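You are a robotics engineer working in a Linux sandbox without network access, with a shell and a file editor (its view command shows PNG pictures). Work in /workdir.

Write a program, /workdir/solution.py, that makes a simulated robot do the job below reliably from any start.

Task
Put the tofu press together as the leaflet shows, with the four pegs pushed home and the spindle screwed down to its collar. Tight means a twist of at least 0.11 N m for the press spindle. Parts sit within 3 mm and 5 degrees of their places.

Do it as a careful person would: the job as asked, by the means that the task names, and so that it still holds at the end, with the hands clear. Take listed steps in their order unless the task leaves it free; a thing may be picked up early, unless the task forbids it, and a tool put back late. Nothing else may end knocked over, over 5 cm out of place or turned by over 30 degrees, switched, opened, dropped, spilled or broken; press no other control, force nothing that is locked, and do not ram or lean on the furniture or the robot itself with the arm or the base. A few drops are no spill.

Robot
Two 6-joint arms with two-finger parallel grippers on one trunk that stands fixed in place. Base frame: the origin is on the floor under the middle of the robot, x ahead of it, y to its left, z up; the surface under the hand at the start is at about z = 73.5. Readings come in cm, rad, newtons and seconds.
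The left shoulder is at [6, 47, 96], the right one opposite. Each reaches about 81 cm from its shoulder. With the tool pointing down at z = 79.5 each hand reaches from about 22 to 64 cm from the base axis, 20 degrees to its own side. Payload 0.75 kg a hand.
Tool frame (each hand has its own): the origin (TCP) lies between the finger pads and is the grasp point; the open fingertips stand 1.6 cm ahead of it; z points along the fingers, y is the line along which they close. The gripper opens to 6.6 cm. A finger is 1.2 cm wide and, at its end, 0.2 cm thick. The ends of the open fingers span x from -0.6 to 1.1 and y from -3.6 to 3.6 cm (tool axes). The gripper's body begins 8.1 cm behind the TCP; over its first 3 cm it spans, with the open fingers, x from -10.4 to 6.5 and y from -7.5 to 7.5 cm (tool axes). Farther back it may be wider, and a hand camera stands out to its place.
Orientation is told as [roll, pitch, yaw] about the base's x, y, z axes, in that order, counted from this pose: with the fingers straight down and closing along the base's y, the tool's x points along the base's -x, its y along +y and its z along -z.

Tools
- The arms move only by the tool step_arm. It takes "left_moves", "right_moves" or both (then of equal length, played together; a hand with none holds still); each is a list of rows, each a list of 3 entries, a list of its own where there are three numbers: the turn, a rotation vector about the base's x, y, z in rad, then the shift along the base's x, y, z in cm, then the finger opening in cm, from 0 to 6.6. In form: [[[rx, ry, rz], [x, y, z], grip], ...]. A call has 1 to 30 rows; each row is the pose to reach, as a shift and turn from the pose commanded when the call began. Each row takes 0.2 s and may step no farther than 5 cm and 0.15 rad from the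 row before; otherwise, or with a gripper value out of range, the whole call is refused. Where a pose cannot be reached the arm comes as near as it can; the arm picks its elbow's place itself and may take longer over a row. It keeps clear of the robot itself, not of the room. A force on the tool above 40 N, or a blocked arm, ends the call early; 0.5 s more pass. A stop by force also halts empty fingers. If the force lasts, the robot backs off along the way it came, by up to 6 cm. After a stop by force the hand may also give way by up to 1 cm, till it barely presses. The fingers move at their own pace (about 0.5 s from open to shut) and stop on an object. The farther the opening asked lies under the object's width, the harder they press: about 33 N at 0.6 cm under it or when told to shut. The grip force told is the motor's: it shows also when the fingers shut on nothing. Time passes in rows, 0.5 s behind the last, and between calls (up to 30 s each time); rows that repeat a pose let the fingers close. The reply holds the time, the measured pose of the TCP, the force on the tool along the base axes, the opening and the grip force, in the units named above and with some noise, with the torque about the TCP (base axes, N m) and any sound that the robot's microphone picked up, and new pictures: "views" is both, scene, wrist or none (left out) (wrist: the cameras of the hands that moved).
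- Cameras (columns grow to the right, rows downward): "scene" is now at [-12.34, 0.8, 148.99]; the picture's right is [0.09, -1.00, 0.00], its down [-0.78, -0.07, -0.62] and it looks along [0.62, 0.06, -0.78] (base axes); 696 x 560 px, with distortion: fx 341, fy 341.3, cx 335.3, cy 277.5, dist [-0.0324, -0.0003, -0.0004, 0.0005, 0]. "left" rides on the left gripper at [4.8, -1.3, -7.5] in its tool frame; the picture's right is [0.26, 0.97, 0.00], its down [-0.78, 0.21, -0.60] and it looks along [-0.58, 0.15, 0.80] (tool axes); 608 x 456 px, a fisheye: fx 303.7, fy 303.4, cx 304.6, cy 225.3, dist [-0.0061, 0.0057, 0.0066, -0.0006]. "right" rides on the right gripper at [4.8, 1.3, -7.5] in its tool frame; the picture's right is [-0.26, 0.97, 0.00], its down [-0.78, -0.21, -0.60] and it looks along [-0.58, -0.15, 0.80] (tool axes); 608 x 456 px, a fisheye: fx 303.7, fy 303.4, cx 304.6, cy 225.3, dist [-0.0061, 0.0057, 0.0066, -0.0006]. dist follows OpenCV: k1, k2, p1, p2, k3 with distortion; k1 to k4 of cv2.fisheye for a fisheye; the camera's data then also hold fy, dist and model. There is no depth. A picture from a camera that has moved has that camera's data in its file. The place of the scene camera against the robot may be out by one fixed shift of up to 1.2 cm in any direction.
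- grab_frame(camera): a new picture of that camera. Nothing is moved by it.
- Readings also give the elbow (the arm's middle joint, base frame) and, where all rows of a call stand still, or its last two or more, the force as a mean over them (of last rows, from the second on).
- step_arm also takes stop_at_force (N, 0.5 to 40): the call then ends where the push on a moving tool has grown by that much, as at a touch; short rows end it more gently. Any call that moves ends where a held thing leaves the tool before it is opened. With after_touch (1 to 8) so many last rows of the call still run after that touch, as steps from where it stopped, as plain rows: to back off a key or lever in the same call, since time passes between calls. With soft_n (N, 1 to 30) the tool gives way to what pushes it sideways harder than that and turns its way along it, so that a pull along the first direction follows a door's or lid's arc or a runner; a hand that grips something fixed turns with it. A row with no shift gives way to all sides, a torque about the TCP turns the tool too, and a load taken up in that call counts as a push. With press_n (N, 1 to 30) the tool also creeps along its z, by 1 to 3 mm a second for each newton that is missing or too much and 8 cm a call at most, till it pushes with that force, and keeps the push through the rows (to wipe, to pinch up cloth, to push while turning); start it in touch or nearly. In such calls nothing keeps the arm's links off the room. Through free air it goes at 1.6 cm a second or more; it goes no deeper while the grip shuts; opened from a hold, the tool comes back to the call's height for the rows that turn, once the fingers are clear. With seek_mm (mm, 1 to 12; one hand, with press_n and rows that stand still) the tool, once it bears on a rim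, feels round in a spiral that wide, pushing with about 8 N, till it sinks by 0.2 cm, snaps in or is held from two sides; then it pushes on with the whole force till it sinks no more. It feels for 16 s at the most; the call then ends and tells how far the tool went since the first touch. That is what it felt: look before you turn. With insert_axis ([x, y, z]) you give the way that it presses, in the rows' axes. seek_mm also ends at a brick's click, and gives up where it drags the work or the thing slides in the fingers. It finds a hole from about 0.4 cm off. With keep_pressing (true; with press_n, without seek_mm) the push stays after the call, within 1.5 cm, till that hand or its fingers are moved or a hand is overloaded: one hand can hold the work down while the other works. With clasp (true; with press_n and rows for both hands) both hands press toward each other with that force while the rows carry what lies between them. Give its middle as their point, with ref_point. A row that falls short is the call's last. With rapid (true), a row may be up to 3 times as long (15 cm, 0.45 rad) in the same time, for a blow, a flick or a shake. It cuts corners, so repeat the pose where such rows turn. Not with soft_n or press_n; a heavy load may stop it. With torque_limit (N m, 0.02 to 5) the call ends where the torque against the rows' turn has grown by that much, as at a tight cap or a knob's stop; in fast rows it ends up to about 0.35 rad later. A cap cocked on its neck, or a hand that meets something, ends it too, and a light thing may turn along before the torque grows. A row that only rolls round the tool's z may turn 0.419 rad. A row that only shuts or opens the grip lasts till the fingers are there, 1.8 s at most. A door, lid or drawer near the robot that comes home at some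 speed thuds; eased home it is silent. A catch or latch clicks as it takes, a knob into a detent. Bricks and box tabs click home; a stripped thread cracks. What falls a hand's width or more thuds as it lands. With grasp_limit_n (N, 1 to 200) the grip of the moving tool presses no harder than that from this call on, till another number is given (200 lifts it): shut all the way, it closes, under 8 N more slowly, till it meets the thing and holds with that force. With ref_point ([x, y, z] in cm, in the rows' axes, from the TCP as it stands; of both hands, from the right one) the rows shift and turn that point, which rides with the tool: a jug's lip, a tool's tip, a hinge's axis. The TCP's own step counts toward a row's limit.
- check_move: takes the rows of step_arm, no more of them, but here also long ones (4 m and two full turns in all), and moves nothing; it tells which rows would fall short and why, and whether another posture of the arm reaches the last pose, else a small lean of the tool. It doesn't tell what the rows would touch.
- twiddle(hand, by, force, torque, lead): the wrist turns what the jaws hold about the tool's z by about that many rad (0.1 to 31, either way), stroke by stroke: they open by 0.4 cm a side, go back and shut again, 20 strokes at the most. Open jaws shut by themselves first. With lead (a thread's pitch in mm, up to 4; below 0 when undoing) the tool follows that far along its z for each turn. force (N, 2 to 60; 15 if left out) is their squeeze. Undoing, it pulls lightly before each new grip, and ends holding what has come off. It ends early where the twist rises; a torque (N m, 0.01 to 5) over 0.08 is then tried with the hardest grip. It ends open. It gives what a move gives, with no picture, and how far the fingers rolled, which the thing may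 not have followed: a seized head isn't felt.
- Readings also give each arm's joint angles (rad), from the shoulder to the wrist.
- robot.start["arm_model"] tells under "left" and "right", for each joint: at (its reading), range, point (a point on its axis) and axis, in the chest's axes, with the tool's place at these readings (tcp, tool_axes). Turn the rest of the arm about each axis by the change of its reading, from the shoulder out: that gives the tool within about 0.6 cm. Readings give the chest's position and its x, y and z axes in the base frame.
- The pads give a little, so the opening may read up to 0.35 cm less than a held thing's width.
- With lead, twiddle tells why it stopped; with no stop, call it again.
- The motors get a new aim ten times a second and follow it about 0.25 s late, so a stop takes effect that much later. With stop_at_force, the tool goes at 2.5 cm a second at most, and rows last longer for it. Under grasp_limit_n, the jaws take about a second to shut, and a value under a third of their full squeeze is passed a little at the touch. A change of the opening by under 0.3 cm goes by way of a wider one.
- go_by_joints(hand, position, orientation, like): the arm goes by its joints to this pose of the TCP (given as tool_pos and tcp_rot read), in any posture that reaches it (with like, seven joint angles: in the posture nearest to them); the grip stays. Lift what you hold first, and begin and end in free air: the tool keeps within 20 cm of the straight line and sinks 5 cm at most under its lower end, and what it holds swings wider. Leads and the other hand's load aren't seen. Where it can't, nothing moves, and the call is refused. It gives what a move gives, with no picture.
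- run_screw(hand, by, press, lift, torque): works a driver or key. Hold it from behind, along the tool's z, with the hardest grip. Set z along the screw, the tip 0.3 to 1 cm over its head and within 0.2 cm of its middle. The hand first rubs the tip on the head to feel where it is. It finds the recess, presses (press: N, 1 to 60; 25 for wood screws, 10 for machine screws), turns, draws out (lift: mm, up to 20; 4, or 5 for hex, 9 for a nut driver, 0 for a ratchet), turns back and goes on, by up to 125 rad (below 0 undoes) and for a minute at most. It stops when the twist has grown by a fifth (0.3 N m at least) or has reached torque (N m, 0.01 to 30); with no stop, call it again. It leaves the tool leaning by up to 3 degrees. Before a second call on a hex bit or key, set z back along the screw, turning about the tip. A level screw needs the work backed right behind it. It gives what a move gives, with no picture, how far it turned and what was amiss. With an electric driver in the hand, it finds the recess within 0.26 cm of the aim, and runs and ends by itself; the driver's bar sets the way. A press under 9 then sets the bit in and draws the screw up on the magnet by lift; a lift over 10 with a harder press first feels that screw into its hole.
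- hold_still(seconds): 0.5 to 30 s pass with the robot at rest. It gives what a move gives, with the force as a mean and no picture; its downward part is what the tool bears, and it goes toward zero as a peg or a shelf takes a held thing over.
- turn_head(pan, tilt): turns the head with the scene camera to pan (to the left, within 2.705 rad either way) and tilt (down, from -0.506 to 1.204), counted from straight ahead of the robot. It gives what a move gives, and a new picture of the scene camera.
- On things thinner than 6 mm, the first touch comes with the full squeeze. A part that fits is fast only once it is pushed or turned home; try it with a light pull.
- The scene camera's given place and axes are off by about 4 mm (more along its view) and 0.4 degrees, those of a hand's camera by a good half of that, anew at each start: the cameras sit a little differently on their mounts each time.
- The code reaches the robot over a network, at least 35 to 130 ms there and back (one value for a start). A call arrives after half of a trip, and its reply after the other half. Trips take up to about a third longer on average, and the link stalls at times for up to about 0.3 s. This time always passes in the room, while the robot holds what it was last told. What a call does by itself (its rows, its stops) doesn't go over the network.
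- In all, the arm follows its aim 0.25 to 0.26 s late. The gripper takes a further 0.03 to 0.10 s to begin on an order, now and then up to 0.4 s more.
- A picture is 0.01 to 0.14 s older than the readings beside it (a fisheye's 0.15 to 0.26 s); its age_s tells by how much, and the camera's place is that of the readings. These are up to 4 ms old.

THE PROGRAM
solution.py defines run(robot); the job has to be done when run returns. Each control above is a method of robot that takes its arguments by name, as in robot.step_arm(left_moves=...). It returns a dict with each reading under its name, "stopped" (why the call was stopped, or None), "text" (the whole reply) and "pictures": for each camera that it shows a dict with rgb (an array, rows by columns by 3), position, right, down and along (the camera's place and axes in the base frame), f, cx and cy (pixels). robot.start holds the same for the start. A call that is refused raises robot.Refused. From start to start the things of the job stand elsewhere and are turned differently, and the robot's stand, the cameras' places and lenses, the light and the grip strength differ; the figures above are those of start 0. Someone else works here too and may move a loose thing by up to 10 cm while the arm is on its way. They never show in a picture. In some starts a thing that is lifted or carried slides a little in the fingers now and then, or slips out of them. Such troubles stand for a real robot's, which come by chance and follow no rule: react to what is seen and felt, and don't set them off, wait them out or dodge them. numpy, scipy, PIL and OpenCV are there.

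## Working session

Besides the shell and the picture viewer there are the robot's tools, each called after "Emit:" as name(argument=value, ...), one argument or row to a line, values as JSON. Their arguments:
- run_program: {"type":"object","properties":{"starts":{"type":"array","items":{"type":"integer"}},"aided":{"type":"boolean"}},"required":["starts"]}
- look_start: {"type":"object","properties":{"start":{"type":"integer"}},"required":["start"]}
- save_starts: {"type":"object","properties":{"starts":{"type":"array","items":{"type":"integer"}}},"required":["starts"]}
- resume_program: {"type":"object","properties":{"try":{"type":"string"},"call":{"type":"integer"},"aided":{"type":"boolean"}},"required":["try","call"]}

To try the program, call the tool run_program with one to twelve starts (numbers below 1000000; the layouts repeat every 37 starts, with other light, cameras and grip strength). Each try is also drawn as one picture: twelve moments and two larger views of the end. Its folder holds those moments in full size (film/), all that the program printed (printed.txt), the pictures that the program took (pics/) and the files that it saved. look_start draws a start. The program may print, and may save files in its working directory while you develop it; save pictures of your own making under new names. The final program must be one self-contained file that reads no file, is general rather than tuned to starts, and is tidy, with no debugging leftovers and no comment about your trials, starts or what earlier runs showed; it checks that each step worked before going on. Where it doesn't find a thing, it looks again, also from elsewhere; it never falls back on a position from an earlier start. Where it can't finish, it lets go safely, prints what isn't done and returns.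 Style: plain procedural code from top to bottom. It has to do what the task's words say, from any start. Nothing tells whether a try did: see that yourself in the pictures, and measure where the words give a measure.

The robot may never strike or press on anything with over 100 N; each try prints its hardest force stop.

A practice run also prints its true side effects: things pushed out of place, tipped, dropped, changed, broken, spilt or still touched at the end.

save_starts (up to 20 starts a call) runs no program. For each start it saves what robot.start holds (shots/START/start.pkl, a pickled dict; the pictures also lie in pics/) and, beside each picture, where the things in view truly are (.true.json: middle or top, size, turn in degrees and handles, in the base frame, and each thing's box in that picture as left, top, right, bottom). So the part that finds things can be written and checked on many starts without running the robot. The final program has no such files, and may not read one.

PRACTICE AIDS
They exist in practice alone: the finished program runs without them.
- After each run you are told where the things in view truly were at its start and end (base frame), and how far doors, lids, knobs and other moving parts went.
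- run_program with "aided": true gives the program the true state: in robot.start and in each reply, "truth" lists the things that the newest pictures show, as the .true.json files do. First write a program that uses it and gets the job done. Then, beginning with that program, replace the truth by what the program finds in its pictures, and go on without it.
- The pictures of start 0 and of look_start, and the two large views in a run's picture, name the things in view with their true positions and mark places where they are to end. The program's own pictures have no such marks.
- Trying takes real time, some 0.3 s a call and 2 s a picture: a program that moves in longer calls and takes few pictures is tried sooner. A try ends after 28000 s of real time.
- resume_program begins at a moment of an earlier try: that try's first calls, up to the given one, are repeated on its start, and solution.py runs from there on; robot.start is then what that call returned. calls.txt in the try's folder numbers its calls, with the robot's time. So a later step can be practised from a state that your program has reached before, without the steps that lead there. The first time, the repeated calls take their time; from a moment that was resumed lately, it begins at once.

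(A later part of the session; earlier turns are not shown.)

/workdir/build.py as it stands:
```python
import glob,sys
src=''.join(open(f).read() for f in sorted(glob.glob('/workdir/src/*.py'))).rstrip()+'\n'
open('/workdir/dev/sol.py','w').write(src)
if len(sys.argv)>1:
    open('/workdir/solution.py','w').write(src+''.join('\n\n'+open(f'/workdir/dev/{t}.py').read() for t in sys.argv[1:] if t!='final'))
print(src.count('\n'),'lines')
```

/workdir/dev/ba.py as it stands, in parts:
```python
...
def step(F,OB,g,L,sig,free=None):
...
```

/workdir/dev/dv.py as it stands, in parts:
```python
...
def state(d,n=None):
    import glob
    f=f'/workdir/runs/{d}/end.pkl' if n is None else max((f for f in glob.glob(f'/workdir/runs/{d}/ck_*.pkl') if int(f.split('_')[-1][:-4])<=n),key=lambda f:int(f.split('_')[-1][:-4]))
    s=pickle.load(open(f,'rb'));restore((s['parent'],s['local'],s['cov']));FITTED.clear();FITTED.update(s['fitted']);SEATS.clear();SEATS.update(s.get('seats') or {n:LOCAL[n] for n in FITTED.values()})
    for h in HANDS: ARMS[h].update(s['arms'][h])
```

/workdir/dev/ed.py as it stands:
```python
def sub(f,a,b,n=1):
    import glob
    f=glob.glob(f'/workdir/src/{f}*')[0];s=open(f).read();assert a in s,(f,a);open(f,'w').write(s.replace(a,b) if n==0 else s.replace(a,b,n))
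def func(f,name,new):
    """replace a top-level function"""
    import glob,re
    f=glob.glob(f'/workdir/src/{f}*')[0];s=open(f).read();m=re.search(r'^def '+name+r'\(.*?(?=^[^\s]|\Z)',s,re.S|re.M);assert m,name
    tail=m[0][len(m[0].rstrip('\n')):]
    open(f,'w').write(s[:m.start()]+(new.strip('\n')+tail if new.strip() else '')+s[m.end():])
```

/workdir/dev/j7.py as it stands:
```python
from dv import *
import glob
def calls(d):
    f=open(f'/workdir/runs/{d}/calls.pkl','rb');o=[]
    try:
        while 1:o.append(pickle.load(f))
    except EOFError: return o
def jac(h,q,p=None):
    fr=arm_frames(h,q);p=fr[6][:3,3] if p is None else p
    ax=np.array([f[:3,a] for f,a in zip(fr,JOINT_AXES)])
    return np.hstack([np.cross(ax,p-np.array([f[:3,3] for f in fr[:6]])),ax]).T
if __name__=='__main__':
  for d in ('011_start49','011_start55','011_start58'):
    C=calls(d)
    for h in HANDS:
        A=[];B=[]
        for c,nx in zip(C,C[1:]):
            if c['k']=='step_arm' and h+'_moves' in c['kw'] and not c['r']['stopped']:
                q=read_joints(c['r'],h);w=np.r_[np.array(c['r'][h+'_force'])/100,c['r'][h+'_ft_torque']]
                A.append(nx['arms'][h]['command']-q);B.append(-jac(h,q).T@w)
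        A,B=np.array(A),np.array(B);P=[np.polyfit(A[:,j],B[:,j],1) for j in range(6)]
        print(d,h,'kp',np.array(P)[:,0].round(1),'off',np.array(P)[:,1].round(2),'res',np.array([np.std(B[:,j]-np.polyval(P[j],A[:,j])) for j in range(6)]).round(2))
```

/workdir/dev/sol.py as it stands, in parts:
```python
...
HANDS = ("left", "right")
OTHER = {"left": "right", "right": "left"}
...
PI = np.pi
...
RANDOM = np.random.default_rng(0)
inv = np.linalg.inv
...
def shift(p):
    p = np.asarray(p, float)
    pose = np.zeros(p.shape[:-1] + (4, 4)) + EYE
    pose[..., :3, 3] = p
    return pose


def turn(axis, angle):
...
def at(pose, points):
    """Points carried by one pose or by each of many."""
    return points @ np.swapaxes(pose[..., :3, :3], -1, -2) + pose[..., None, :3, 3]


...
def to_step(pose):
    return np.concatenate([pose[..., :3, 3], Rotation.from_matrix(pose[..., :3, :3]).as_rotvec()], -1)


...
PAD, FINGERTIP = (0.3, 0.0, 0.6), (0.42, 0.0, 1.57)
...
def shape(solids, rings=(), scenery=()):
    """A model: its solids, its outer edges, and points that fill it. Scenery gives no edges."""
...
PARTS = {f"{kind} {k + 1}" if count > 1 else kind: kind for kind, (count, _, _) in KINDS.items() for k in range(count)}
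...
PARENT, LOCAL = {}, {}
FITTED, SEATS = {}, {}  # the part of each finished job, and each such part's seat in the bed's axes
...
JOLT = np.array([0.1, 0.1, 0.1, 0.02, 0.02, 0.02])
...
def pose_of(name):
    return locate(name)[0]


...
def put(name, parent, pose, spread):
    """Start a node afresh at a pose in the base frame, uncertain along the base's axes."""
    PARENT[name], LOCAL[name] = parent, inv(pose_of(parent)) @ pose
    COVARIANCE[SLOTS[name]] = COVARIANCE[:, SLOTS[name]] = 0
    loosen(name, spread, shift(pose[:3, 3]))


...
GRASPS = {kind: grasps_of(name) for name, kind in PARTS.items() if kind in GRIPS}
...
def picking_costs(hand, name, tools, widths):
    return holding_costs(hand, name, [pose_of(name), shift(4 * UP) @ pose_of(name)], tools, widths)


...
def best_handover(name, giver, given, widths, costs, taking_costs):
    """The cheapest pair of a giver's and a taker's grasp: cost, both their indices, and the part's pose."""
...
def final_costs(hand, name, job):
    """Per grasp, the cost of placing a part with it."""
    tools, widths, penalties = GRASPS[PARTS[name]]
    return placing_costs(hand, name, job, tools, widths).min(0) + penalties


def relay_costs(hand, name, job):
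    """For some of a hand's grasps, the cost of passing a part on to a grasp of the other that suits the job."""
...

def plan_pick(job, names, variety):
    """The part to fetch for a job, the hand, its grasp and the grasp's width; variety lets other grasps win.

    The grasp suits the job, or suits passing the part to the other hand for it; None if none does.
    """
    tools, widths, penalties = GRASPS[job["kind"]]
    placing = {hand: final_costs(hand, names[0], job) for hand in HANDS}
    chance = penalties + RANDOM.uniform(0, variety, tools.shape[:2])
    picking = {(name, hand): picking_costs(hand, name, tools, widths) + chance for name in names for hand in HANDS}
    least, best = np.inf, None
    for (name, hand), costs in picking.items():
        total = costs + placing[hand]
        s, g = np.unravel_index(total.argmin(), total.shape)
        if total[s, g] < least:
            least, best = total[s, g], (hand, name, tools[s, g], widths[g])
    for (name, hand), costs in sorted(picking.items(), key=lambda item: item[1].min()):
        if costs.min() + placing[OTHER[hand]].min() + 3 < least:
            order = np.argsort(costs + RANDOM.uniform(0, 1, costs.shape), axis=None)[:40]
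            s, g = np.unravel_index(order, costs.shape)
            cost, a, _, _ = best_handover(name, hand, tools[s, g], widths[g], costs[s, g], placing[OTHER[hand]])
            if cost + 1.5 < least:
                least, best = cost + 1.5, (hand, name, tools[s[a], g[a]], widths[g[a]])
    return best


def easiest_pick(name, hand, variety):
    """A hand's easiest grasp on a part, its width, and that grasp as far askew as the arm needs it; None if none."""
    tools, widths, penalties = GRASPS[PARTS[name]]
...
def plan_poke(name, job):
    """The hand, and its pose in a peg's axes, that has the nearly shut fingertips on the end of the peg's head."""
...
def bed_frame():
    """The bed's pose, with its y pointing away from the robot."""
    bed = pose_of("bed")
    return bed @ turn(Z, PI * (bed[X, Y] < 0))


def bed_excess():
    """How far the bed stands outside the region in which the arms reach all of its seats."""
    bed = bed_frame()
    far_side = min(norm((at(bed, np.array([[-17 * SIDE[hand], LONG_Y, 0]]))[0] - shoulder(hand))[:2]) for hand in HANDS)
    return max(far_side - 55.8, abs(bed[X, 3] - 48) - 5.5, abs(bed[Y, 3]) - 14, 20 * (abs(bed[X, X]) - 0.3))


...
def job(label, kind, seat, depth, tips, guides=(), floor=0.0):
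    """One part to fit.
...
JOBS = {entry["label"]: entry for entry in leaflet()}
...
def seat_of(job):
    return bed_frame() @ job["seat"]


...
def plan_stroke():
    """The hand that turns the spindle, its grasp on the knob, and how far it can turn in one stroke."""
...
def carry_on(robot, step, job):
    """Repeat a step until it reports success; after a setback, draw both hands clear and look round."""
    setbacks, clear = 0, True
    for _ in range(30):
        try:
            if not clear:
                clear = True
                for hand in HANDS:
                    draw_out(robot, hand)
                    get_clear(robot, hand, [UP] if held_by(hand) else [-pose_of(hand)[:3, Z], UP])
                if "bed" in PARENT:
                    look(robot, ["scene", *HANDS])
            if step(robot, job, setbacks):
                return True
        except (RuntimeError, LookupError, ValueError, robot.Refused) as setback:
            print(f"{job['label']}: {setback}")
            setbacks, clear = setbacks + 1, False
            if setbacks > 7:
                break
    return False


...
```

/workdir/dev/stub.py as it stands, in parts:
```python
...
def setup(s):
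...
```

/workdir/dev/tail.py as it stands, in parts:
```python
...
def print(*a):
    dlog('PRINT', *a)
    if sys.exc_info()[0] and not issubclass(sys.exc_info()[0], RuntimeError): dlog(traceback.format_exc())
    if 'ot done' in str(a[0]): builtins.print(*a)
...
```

```bash
cd /workdir/dev; cat > q16.py <<'E'
"""bed-relative truth of lid, block, beam, sides at job starts"""
from j7 import *
for d in sorted(os.path.basename(p) for p in glob.glob(f'/workdir/runs/{sys.argv[1]}')):
    L=open(f'/workdir/runs/{d}/log.txt').read().split('\n');ev={}
    for l in L:
        if 'JOB' in l and any(w in l for w in ('block','beam','upper left','tighten','withdraw')): ev[int(l.split()[0])]=l.split()[4][:5]
    cur={};o=[]
    for c in calls(d):
        T=c['r'].get('truth') or []
        b=[t for t in T if t['name']=='press bed']
        if b:
            B=shift(b[0]['centre'])@turn(Z,np.radians(b[0]['yaw']));fl=B[0,1]<0;B=B@turn(Z,PI*fl)
            for t in T:
                p=at(inv(B),np.array([t['centre']]))[0]
                if t['name'] in('press lid','round pressure block'): cur[t['name']]='%d,%d'%tuple(np.rint(10*p[:2]))
        if c['n'] in ev and len(cur)==2 and c['n']>400: o.append(f"{ev[c['n']]} L{cur['press lid']} B{cur['round pressure block']}")
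    print(d[-3:],' | '.join(o))
E
python q16.py '01[56]*'; ./lg 016_start92 790 850 | cut -c1-220 | tail -n 32
```

```text
t39 block L1,-1 B401,-106 | beam L0,-1 B-1,0 | upper L0,-1 B-1,0 | spind L0,-1 B-1,0 | spind L0,0 B-1,1 | withd L0,0 B-1,1
t45 block L1,1 B147,-177 | beam L0,0 B0,0 | upper L0,0 B0,0 | spind L0,0 B0,0 | spind L0,0 B0,0 | withd L0,0 B0,0
t61 block L2,0 B407,-68 | beam L0,1 B1,0 | upper L0,1 B1,0 | spind L0,1 B1,0 | spind L0,1 B1,0 | withd L0,1 B1,0
t62 block L1,1 B197,0 | beam L0,1 B-1,1 | upper L0,1 B-1,1 | spind L0,1 B-1,1 | spind L0,1 B-1,1 | withd L0,1 B0,0
t64 block L0,0 B361,18 | beam L0,0 B-1,1 | upper L0,0 B-1,1 | spind L0,0 B-1,1 | spind L0,0 B-1,1 | withd L0,0 B-1,1
t65 block L0,-1 B125,137 | beam L-1,0 B0,0 | upper L-1,0 B0,0 | spind L-1,0 B0,0 | spind L-1,0 B0,0 | withd L-1,0 B0,0
100 
110 block L1,0 B104,-173 | beam L1,0 B0,0 | upper L1,0 B0,0 | spind L1,0 B0,0 | spind L1,0 B0,0 | withd L1,0 B0,0
t74 block L1,0 B330,148 | beam L1,0 B0,1 | upper L1,0 B0,1 | spind L2,0 B1,0 | spind L2,0 B1,0 | withd L2,0 B1,0
t79 block L0,0 B270,-105 | beam L-1,-1 B0,-1 | upper L-1,-1 B0,-1 | spind L0,-1 B0,-1 | spind L-1,-1 B0,-1 | withd L-1,-1 B0,-1
t92 block L0,-1 B391,9 | beam L-1,0 B0,1 | upper L-1,0 B0,1 | spind L-1,0 B0,1 | spind L-1,0 B0,1 | withd L-1,0 B0,1
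t93 block L1,-1 B139,126 | beam L0,-1 B0,0 | upper L0,-1 B0,0 | upper L0,-1 B0,0 | upper L0,-1 B0,0 | spind L0,0 B0,0 | spind L0,-1 B0,-1 | withd L0,-1 B0,-1
t95 block L1,0 B351,-3 | beam L0,1 B0,0 | upper L0,1 B0,0 | spind L0,1 B0,1 | spind L0,1 B0,1 | withd L0,1 B0,1
t96 block L1,-1 B434,-128 | beam L0,1 B1,0 | upper L0,1 B1,0 | spind L0,1 B1,0 | spind L0,1 B1,0 | withd L0,1 B1,0
 804 975.0 line_up.settle l n4 e[-0.08 -0.06 -0.04] F[-13.1,7.8,-0.7] mis[0.09 0.03 4.43][0. 0.3 -0.]
 807 975.7 LOOK lr 0.2s bed:254/0.76 peg 2:72/0.54 peg 3:22/0.67 peg 4:10/0.51 bed [-8.28 0.07 89.47] mis[0.08 0.03 4.4][0.2 0.4 -0.]
 808 976.8 place.start_in l n1 e[-0.19 -0.23 0.02] F[-14.9,8.3,-0.4] mis[0.12 0.22 3.44][0. -0.2 0.]
 811 977.6 REGAIN bed True
 811 977.6 LOOK lr 1.1s bed:249/0.77 peg 2:63/0.69 peg 3:22/0.73 peg 4:11/0.73 bed [-8.28 0.08 89.47] mis[-0.2 0.26 3.57][0.8 2.1 -0.1]
 812 983.2 start_in.rub l n19 e[-0.41 -0.54 -0.03] F[-6.2,1.3,2.4] mis[0.24 0.55 3.53][0.4 -0.7 0.2]
 815 984.0 REGAIN bed True
 815 984.0 LOOK lr 1.1s bed:250/0.77 peg 2:64/0.71 peg 3:22/0.74 peg 4:13/0.58 bed [-8.24 0.08 89.42] mis[0.2 0.57 3.62][0.4 -0.2 0.2]
 816 986.3 draw_out.glide l n2 e[-0.03 -0.18 -0.03] F[15.3,-9.4,0.0] mis[0.28 0.72 5.03][0.4 -0.2 0.2]
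 819 987.0 REGAIN bed True
 819 987.0 LOOK lr 1.2s bed:255/0.78 peg 2:67/0.64 peg 3:22/0.74 peg 4:13/0.65 bed [-8.25 0.08 89.5] mis[-0.08 0.82 4.87][1.3 3. 0.3]
 822 1003.1 watch.travel r n63 e[0.25 0.2 0.81] F[3.6,4.5,-4.5] mis[-0.27 0.88 4.97][1.3 3.1 0.4]
 825 1003.9 REGAIN peg 2 True
 825 1003.9 LOOK lr 0.9s bed:82/0.79 peg 2:77/0.72 peg 4:10/0.57 bed [-8.25 0.08 89.45] mis[-0.4 0.96 5.01][1. 3.7 0.4]
 826 1006.2 line_up.settle l n4 e[-0.07 -0.16 0.08] F[-13.7,8.3,-0.7] mis[0.04 0.17 4.92][0. -0.2 -0.]
 827 1007.7 line_up.settle l n4 e[0.04 0.06 -0.02] F[-14.4,8.3,0.5] mis[0.07 -0.07 4.31][0. -0. 0.2]
 830 1008.5 LOOK lr 0.2s bed:72/0.79 peg 2:63/0.70 peg 4:10/0.69 bed [-8.25 0.09 89.44] mis[0.06 -0.05 4.23][-0. -0.4 0.2]
 831 1009.6 place.start_in l n1 e[-0.03 -0.09 0.04] F[-15.3,9.3,0.7] mis[0.03 0.09 3.28][0.1 0.1 0.1]
 834 1010.4 REGAIN bed True
 834 1010.4 REGAIN upright 2 True
 834 1010.4 LOOK lr 1.3s bed:112/0.80 peg 2:59/0.61 peg 4:9/0.79 bed [-8.25 0.09 89.41] mis[-0.11 0.01 3.54][0.3 0.5 0.1]
 835 1016.1 start_in.rub l n19 e[-0. 0.12 -0.25] F[-10.8,6.0,0.4] mis[0.23 -0.19 3.09][-0.1 -0.2 -0.4]
 838 1016.9 REGAIN bed True
 838 1016.9 LOOK lr 0.8s bed:86/0.78 peg 2:41/0.70 peg 4:13/0.61 bed [-8.28 0.06 89.5] mis[0.05 -0.13 2.77][0.5 1.4 -0.4]
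 839 1018.7 push_home.glide l n2 e[-0.02 -0.05 -0.02] F[-17.7,10.3,0.9] mis[0.01 0.03 1.79][-0.1 0.2 -0.1]
 842 1019.5 REGAIN bed True
 842 1019.5 LOOK lr 0.8s bed:115/0.76 peg 2:31/0.66 peg 4:11/0.75 bed [-8.27 0.06 89.4] mis[-0.07 -0.03 1.96][-0. 0.7 -0.]
 842 1019.5 PRINT upper left peg: the left arm cannot reach
 843 1021.6 draw_out.glide l n3 e[0.04 0. -0.1] F[16.8,-10.2,-0.4] mis[0.05 -0.05 4.96][0.1 0.8 -0.2]
 846 1022.3 REGAIN bed True
 846 1022.3 LOOK lr 0.8s bed:81/0.74 peg 2:70/0.72 peg 4:9/0.59 bed [-8.29 0.07 89.59] mis[-0.04 0.02 4.79][0.5 2.1 -0.2]
 847 1024.7 get_clear.glide l n4 e[0.06 -0.07 0.] F[-11.5,6.9,-2.0] mis[-3.91 1.12 4.73][0.6 2.2 -0.1]
```

```bash
cd /workdir/dev; ./lg 016_start100 24 62 | cut -c1-200 | grep -v 'travel\|glide' ; cat > t6.py <<'E'
from dv import *
state('016_start100',280)
j=JOBS['lower right peg'];n=[m for m in PARTS if PARTS[m]=='peg' and m not in SEATS][0]
tools,widths,pen=GRASPS['peg']
print(to_step(bed_frame()),bed_excess())
for h in HANDS:
    c=final_costs(h,n,j);k=np.nonzero(np.isfinite(c))[0]
    print(h,[(int(g),round(c[g],1),(tools[0,g]@shift(PAD))[:3,3].round(1).tolist(),tools[0,g][:3,2].round(2).tolist()) for g in k])
print(plan_pick(j,[n],0))
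E
python t6.py
```

```text
 25 42.2 LOOK l 0.2s bed:424/0.60 bed [-8.52 0.02 89.99] 
 25 42.2 SURVEY 9.7s {'mat': [60.6,2.7,74.7,1.0],'bed': [52.1,2.7,74.7,1.0],'beam': [50.1,23.2,74.7,1.0],'long side 1': [50.0,43.7,75.0,1.0],'long side 2': [50.0,39.2,75.
 25 42.2 JOB draw_bed_near making room
 28 64.7 REGAIN bed True
 28 64.7 LOOK l 1.2s bed:406/0.75 slat 1:48/0.54 bed [-9.64 -5.61 89.2] 
 28 64.7 PRINT making room: the bed has moved
 32 66.8 LOOK slr 0.5s bed:831/0.73 bed [-9.64 -5.58 89.2] 
 35 82.4 LOOK r 0.1s bed:507/0.76 bed [-9.64 -5.56 89.25] 
 36 83.9 reach_for.settle r n4 e[-0.11 0.04 -0.14] F[0.7,1.0,2.6] w6.6
 39 85.7 LOOK r 0.1s bed:552/0.76 bed [-9.63 -5.55 89.24] 
 43 92.7 g.slide r n17 e[0.22 -0.09 0.07] F[12.7,7.4,-4.1] w3.69
 49 103.8 LOOK s 0.2s bed:81/0.82 bed [-9.97 -5.49 86.09] 
 52 107.3 LOOK l 0.2s bed:178/0.68 bed [-9.99 -5.51 86.24] 
 55 111.0 LOOK r 0.1s bed:61/0.79 bed [-10.01 -5.47 86.26] 
 58 114.1 LOOK r 0.1s bed:226/0.75 bed [-10.02 -5.48 86.32] 
 61 117.9 LOOK l 0.2s bed:281/0.70 slat 1:40/0.50 slat 2:12/0.46 bed [-10. -5.49 86.23] 
 61 117.9 SURVEY 2.8s {'mat': [60.6,2.6,74.7,1.0],'bed': [50.6,-2.9,74.7,1.0],'beam': [50.0,23.2,74.7,1.0],'long side 1': [49.9,43.7,75.0,1.0],'long side 2': [49.9,39.2,7
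 61 117.9 SLID bed right [-0.05 0.01 0. -0. -0. -0.1] [50.62 -2.89 74.7] 86.0
 61 117.9 JOB fetch_early beam
 61 117.9 JOB fetch_early lid
 61 117.9 JOB fetch_early upright 1
 61 117.9 JOB fetch_early upright 2
 61 117.9 JOB fetch_early slat 1
 61 117.9 JOB fetch_early slat 2
[50.744 -2.925 74.702 -0.     0.001 -1.639] -0.2690637311258399
left []
right [(20, np.float64(1.7), [0.0, 0.0, 5.8], [0.98, 0.0, -0.17]), (22, np.float64(0.8), [0.0, 0.0, 5.8], [0.94, 0.0, -0.34]), (23, np.float64(1.4), [0.0, 0.0, 5.8], [0.94, 0.0, -0.34]), (24, np.float64(1.1), [0.0, 0.0, 5.8], [0.87, 0.0, -0.5]), (26, np.float64(1.4), [0.0, 0.0, 5.8], [0.77, 0.0, -0.64]), (28, np.float64(1.7), [0.0, 0.0, 5.8], [0.64, 0.0, -0.77]), (45, np.float64(1.7), [0.0, 0.0, 5.8], [-0.64, 0.0, -0.77]), (47, np.float64(1.4), [0.0, 0.0, 5.8], [-0.77, 0.0, -0.64]), (49, np.float64(1.1), [0.0, 0.0, 5.8], [-0.87, 0.0, -0.5]), (50, np.float64(1.4), [0.0, 0.0, 5.8], [-0.94, 0.0, -0.34]), (51, np.float64(0.8), [0.0, 0.0, 5.8], [-0.94, 0.0, -0.34]), (53, np.float64(1.7), [0.0, 0.0, 5.8], [-0.98, 0.0, -0.17]), (90, np.float64(2.2), [0.0, 0.0, 6.2], [1.0, 0.0, 0.0]), (92, np.float64(1.2), [0.0, 0.0, 6.2], [0.98, 0.0, -0.17]), (93, np.float64(1.2), [0.0, 0.0, 6.2], [0.98, 0.0, -0.17]), (94, np.float64(1.0), [0.0, 0.0, 6.2], [0.94, 0.0, -0.34]), (95, np.float64(0.9), [0.0, 0.0, 6.2], [0.94, 0.0, -0.34]), (96, np.float64(0.9), [0.0, 0.0, 6.2], [0.87, 0.0, -0.5]), (97, np.float64(1.0), [0.0, 0.0, 6.2], [0.87, 0.0, -0.5]), (98, np.float64(0.9), [0.0, 0.0, 6.2], [0.77, 0.0, -0.64]), (99, np.float64(1.1), [0.0, 0.0, 6.2], [0.77, 0.0, -0.64]), (100, np.float64(1.0), [0.0, 0.0, 6.2], [0.64, 0.0, -0.77]), (101, np.float64(1.1), [0.0, 0.0, 6.2], [0.64, 0.0, -0.77]), (103, np.float64(1.1), [0.0, 0.0, 6.2], [0.5, 0.0, -0.87]), (114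, np.float64(1.1), [0.0, 0.0, 6.2], [-0.5, 0.0, -0.87]), (116, np.float64(1.1), [0.0, 0.0, 6.2], [-0.64, 0.0, -0.77]), (117, np.float64(1.0), [0.0, 0.0, 6.2], [-0.64, 0.0, -0.77]), (118, np.float64(1.1), [0.0, 0.0, 6.2], [-0.77, 0.0, -0.64]), (119, np.float64(0.9), [0.0, 0.0, 6.2], [-0.77, 0.0, -0.64]), (120, np.float64(1.0), [0.0, 0.0, 6.2], [-0.87, 0.0, -0.5]), (121, np.float64(0.9), [0.0, 0.0, 6.2], [-0.87, 0.0, -0.5]), (122, np.float64(0.9), [0.0, 0.0, 6.2], [-0.94, 0.0, -0.34]), (123, np.float64(1.0), [0.0, 0.0, 6.2], [-0.94, 0.0, -0.34]), (124, np.float64(1.2), [0.0, 0.0, 6.2], [-0.98, 0.0, -0.17]), (125, np.float64(1.2), [0.0, 0.0, 6.2], [-0.98, 0.0, -0.17]), (127, np.float64(2.2), [0.0, 0.0, 6.2], [-1.0, 0.0, -0.0]), (274, np.float64(5.7), [0.4, 0.0, 5.7], [0.94, 0.0, -0.34]), (276, np.float64(4.6), [0.4, 0.0, 5.7], [0.87, 0.0, -0.5]), (301, np.float64(4.6), [0.4, 0.0, 5.7], [-0.87, 0.0, -0.5]), (303, np.float64(4.1), [0.4, 0.0, 5.7], [-0.94, 0.0, -0.34])]
None
```

```bash
cd /workdir/dev; cat > e_tmp.py <<'E'
from ed import *
func('50','plan_pick','''
def plan_pick(job, names, variety):
    """The part to fetch for a job, the hand, its grasp and the grasp's width; variety lets other grasps win.

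    The grasp suits the job, or passing the part to the other hand for it, or there and back; None if none does.
    """
    tools, widths, penalties = GRASPS[job["kind"]]
    placing = {hand: final_costs(hand, names[0], job) for hand in HANDS}
    chance = penalties + RANDOM.uniform(0, variety, tools.shape[:2])
    picking = {(name, hand): picking_costs(hand, name, tools, widths) + chance for name in names for hand in HANDS}
    least, best = np.inf, None
    for (name, hand), costs in picking.items():
        total = costs + placing[hand]
        s, g = np.unravel_index(total.argmin(), total.shape)
        if total[s, g] < least:
            least, best = total[s, g], (hand, name, tools[s, g], widths[g])
    for passes in (1, 2):
        for (name, hand), costs in sorted(picking.items(), key=lambda item: item[1].min()):
            if costs.min() + placing[OTHER[hand] if passes == 1 else hand].min() + 3 * passes ** 2 < least:
                onward = placing[OTHER[hand]] if passes == 1 else relay_costs(OTHER[hand], name, job)
                order = np.argsort(costs + RANDOM.uniform(0, 1, costs.shape), axis=None)[:40]
                s, g = np.unravel_index(order, costs.shape)
                cost, a, _, _ = best_handover(name, hand, tools[s, g], widths[g], costs[s, g], onward)
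                if cost + 1.5 < least:
                    least, best = cost + 1.5, (hand, name, tools[s[a], g[a]], widths[g[a]])
    return best
''')
sub('70','''    for _ in range(30):
        try:''','''    for attempt in range(30):
        try:''')
sub('70','if step(robot, job, setbacks):','if step(robot, job, setbacks + attempt // 8):')
E
python e_tmp.py; cd ..; python build.py; cd dev; python t6.py | tail -n 6; cat > t7.py <<'E'
"""placeability over the allowed bed region"""
from stub import *
r=setup(2);z=pose_of('bed')[2,3]
for n in PARTS:
    if n!='bed': del PARENT[n]
rng=np.random.default_rng(int(sys.argv[1]));k=0
while k<int(sys.argv[2]):
    x,y,a=rng.uniform((42,-14,-.3),(54,14,.3));put('bed','mat',shift((x,y,z))@turn(Z,a-PI/2),JOLT)
    if not -1.5<bed_excess()<0: continue
    k+=1;o=[];FITTED.clear()
    for n in PARTS:
        if n!='bed': PARENT.pop(n,None)
    for j in JOBS.values():
        n=next(m for m in PARTS if PARTS[m]==j['kind'] and m not in PARENT);put(n,'bed',seat_of(j),JOLT)
        c=[final_costs(h,n,j).min() for h in HANDS];FITTED[j['label']]=n
        if min(c)>2.5 or j['kind']=='peg' and c[0]>2.5: o.append('%s %.1f/%.1f'%(j['label'],*c))
    try: plan_stroke()
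    except RuntimeError: o.append('STROKE')
    for l,j in JOBS.items():
        if j['kind']=='peg':
            try: plan_poke(FITTED[l],j)
            except RuntimeError: o.append('POKE '+l)
    print('%.1f %.1f %.0f'%(x,y,np.degrees(a)),'ex %.1f'%bed_excess(),o,flush=True)
E
timeout 250 python t7.py 1 30 > o1.txt 2>&1 & cd /workdir/dev; timeout 250 python t7.py 2 30 > o2.txt 2>&1; wait; sort -n -k2 o1.txt o2.txt
```

```text
2388 lines
left []
right [(20, np.float64(1.7), [0.0, 0.0, 5.8], [0.98, 0.0, -0.17]), (22, np.float64(0.8), [0.0, 0.0, 5.8], [0.94, 0.0, -0.34]), (23, np.float64(1.4), [0.0, 0.0, 5.8], [0.94, 0.0, -0.34]), (24, np.float64(1.1), [0.0, 0.0, 5.8], [0.87, 0.0, -0.5]), (26, np.float64(1.4), [0.0, 0.0, 5.8], [0.77, 0.0, -0.64]), (28, np.float64(1.7), [0.0, 0.0, 5.8], [0.64, 0.0, -0.77]), (45, np.float64(1.7), [0.0, 0.0, 5.8], [-0.64, 0.0, -0.77]), (47, np.float64(1.4), [0.0, 0.0, 5.8], [-0.77, 0.0, -0.64]), (49, np.float64(1.1), [0.0, 0.0, 5.8], [-0.87, 0.0, -0.5]), (50, np.float64(1.4), [0.0, 0.0, 5.8], [-0.94, 0.0, -0.34]), (51, np.float64(0.8), [0.0, 0.0, 5.8], [-0.94, 0.0, -0.34]), (53, np.float64(1.7), [0.0, 0.0, 5.8], [-0.98, 0.0, -0.17]), (90, np.float64(2.2), [0.0, 0.0, 6.2], [1.0, 0.0, 0.0]), (92, np.float64(1.2), [0.0, 0.0, 6.2], [0.98, 0.0, -0.17]), (93, np.float64(1.2), [0.0, 0.0, 6.2], [0.98, 0.0, -0.17]), (94, np.float64(1.0), [0.0, 0.0, 6.2], [0.94, 0.0, -0.34]), (95, np.float64(0.9), [0.0, 0.0, 6.2], [0.94, 0.0, -0.34]), (96, np.float64(0.9), [0.0, 0.0, 6.2], [0.87, 0.0, -0.5]), (97, np.float64(1.0), [0.0, 0.0, 6.2], [0.87, 0.0, -0.5]), (98, np.float64(0.9), [0.0, 0.0, 6.2], [0.77, 0.0, -0.64]), (99, np.float64(1.1), [0.0, 0.0, 6.2], [0.77, 0.0, -0.64]), (100, np.float64(1.0), [0.0, 0.0, 6.2], [0.64, 0.0, -0.77]), (101, np.float64(1.1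), [0.0, 0.0, 6.2], [0.64, 0.0, -0.77]), (103, np.float64(1.1), [0.0, 0.0, 6.2], [0.5, 0.0, -0.87]), (114, np.float64(1.1), [0.0, 0.0, 6.2], [-0.5, 0.0, -0.87]), (116, np.float64(1.1), [0.0, 0.0, 6.2], [-0.64, 0.0, -0.77]), (117, np.float64(1.0), [0.0, 0.0, 6.2], [-0.64, 0.0, -0.77]), (118, np.float64(1.1), [0.0, 0.0, 6.2], [-0.77, 0.0, -0.64]), (119, np.float64(0.9), [0.0, 0.0, 6.2], [-0.77, 0.0, -0.64]), (120, np.float64(1.0), [0.0, 0.0, 6.2], [-0.87, 0.0, -0.5]), (121, np.float64(0.9), [0.0, 0.0, 6.2], [-0.87, 0.0, -0.5]), (122, np.float64(0.9), [0.0, 0.0, 6.2], [-0.94, 0.0, -0.34]), (123, np.float64(1.0), [0.0, 0.0, 6.2], [-0.94, 0.0, -0.34]), (124, np.float64(1.2), [0.0, 0.0, 6.2], [-0.98, 0.0, -0.17]), (125, np.float64(1.2), [0.0, 0.0, 6.2], [-0.98, 0.0, -0.17]), (127, np.float64(2.2), [0.0, 0.0, 6.2], [-1.0, 0.0, -0.0]), (274, np.float64(5.7), [0.4, 0.0, 5.7], [0.94, 0.0, -0.34]), (276, np.float64(4.6), [0.4, 0.0, 5.7], [0.87, 0.0, -0.5]), (301, np.float64(4.6), [0.4, 0.0, 5.7], [-0.87, 0.0, -0.5]), (303, np.float64(4.1), [0.4, 0.0, 5.7], [-0.94, 0.0, -0.34])]
('right', 'peg 2', array([[-0.168, -0.259, -0.951,  0.621],
       [-0.045,  0.966, -0.255,  0.166],
       [ 0.985,  0.   , -0.174,  3.209],
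       [ 0.   ,  0.   ,  0.   ,  1.   ]]), np.float64(0.8))
45.3 -13.8 5 ex -0.2 ['lower right peg inf/0.8', 'upper right peg inf/0.5']
48.3 -13.8 -12 ex -0.2 ['lower right peg inf/0.8', 'upper right peg inf/0.6']
52.9 -13.5 -7 ex -0.5 ['lower right peg inf/0.8', 'upper right peg inf/0.5']
43.4 -13.4 11 ex -0.6 ['lower right peg inf/0.8', 'upper right peg inf/0.5']
43.2 -12.9 7 ex -0.7 ['lower right peg inf/0.8', 'upper right peg inf/0.5']
50.3 -11.0 -14 ex -1.3 ['lower right peg inf/0.8', 'upper right peg 3.8/0.6']
51.9 -10.9 -15 ex -0.8 ['lower right peg inf/0.8', 'upper right peg inf/0.6']
45.3 -9.5 16 ex -0.4 ['lower right peg inf/0.8', 'upper right peg inf/0.5']
43.3 -8.3 -7 ex -0.8 ['lower right peg 3.9/0.9']
43.0 -6.9 4 ex -0.5 ['lower right peg inf/0.9']
42.9 -6.8 9 ex -0.4 ['lower right peg inf/0.8']
48.6 -5.9 -14 ex -1.3 []
44.0 -3.5 -6 ex -1.5 []
42.6 -3.1 -5 ex -0.1 []
43.8 -3.1 2 ex -1.3 []
45.7 -2.9 15 ex -0.8 []
51.0 -1.6 -10 ex -1.2 []
43.2 -1.4 -0 ex -0.7 []
45.4 -0.4 17 ex -0.3 []
50.3 0.0 -15 ex -1.0 []
46.6 0.1 -17 ex -0.3 []
49.4 0.1 15 ex -0.8 []
51.2 0.7 -12 ex -0.3 []
51.9 1.3 10 ex -0.3 ['lower right peg 2.6/0.9']
50.3 1.5 -16 ex -0.6 []
49.9 1.7 -12 ex -0.9 []
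51.1 2.7 14 ex -1.0 ['lower right peg 2.6/0.9']
43.1 2.8 8 ex -0.6 []
51.3 3.2 14 ex -1.0 ['lower right peg 2.8/0.9']
43.3 3.7 -4 ex -0.8 []
52.4 3.7 11 ex -1.1 []
42.7 4.0 12 ex -0.2 []
46.3 5.5 -14 ex -1.1 []
46.4 7.3 -16 ex -0.4 []
43.8 8.9 6 ex -1.3 []
52.8 10.3 10 ex -0.7 []
52.3 10.5 -1 ex -0.5 []
50.3 11.0 -9 ex -0.1 []
48.1 12.6 -12 ex -1.4 []
48.1 13.0 -9 ex -1.0 []
49.6 13.1 6 ex -0.9 []
47.9 13.2 -7 ex -0.8 []
42.6 13.3 4 ex -0.1 []
46.6 13.3 3 ex -0.7 []
46.9 13.3 4 ex -0.7 []
44.4 13.7 9 ex -0.3 []
```

```bash
cd /workdir; ls; ls runs 2>/dev/null | tail -30; wc -l src/*.py; cat build.py
```

```text
build.py
dev
old
pics
runs
shots
solution.py
src
start0
012_start15
012_start17
012_start2
012_start20
012_start22
012_start9
013_start103
013_start37
013_start38
013_start59
013_start73
013_start78
014_start0
014_start2
014_start7
014_start9
015_start39
015_start45
015_start61
015_start62
015_start64
015_start65
016_start100
016_start110
016_start74
016_start79
016_start92
016_start93
016_start95
016_start96
   169 src/10_math.py
   163 src/20_models.py
   152 src/30_state.py
   215 src/40_vision.py
   234 src/45_search.py
   447 src/50_plan.py
   186 src/60_motion.py
   123 src/65_look.py
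   701 src/70_task.py
  2390 total
import glob,sys
src=''.join(open(f).read() for f in sorted(glob.glob('/workdir/src/*.py'))).rstrip()+'\n'
open('/workdir/dev/sol.py','w').write(src)
if len(sys.argv)>1:
    open('/workdir/solution.py','w').write(src+''.join('\n\n'+open(f'/workdir/dev/{t}.py').read() for t in sys.argv[1:] if t!='final'))
print(src.count('\n'),'lines')
```

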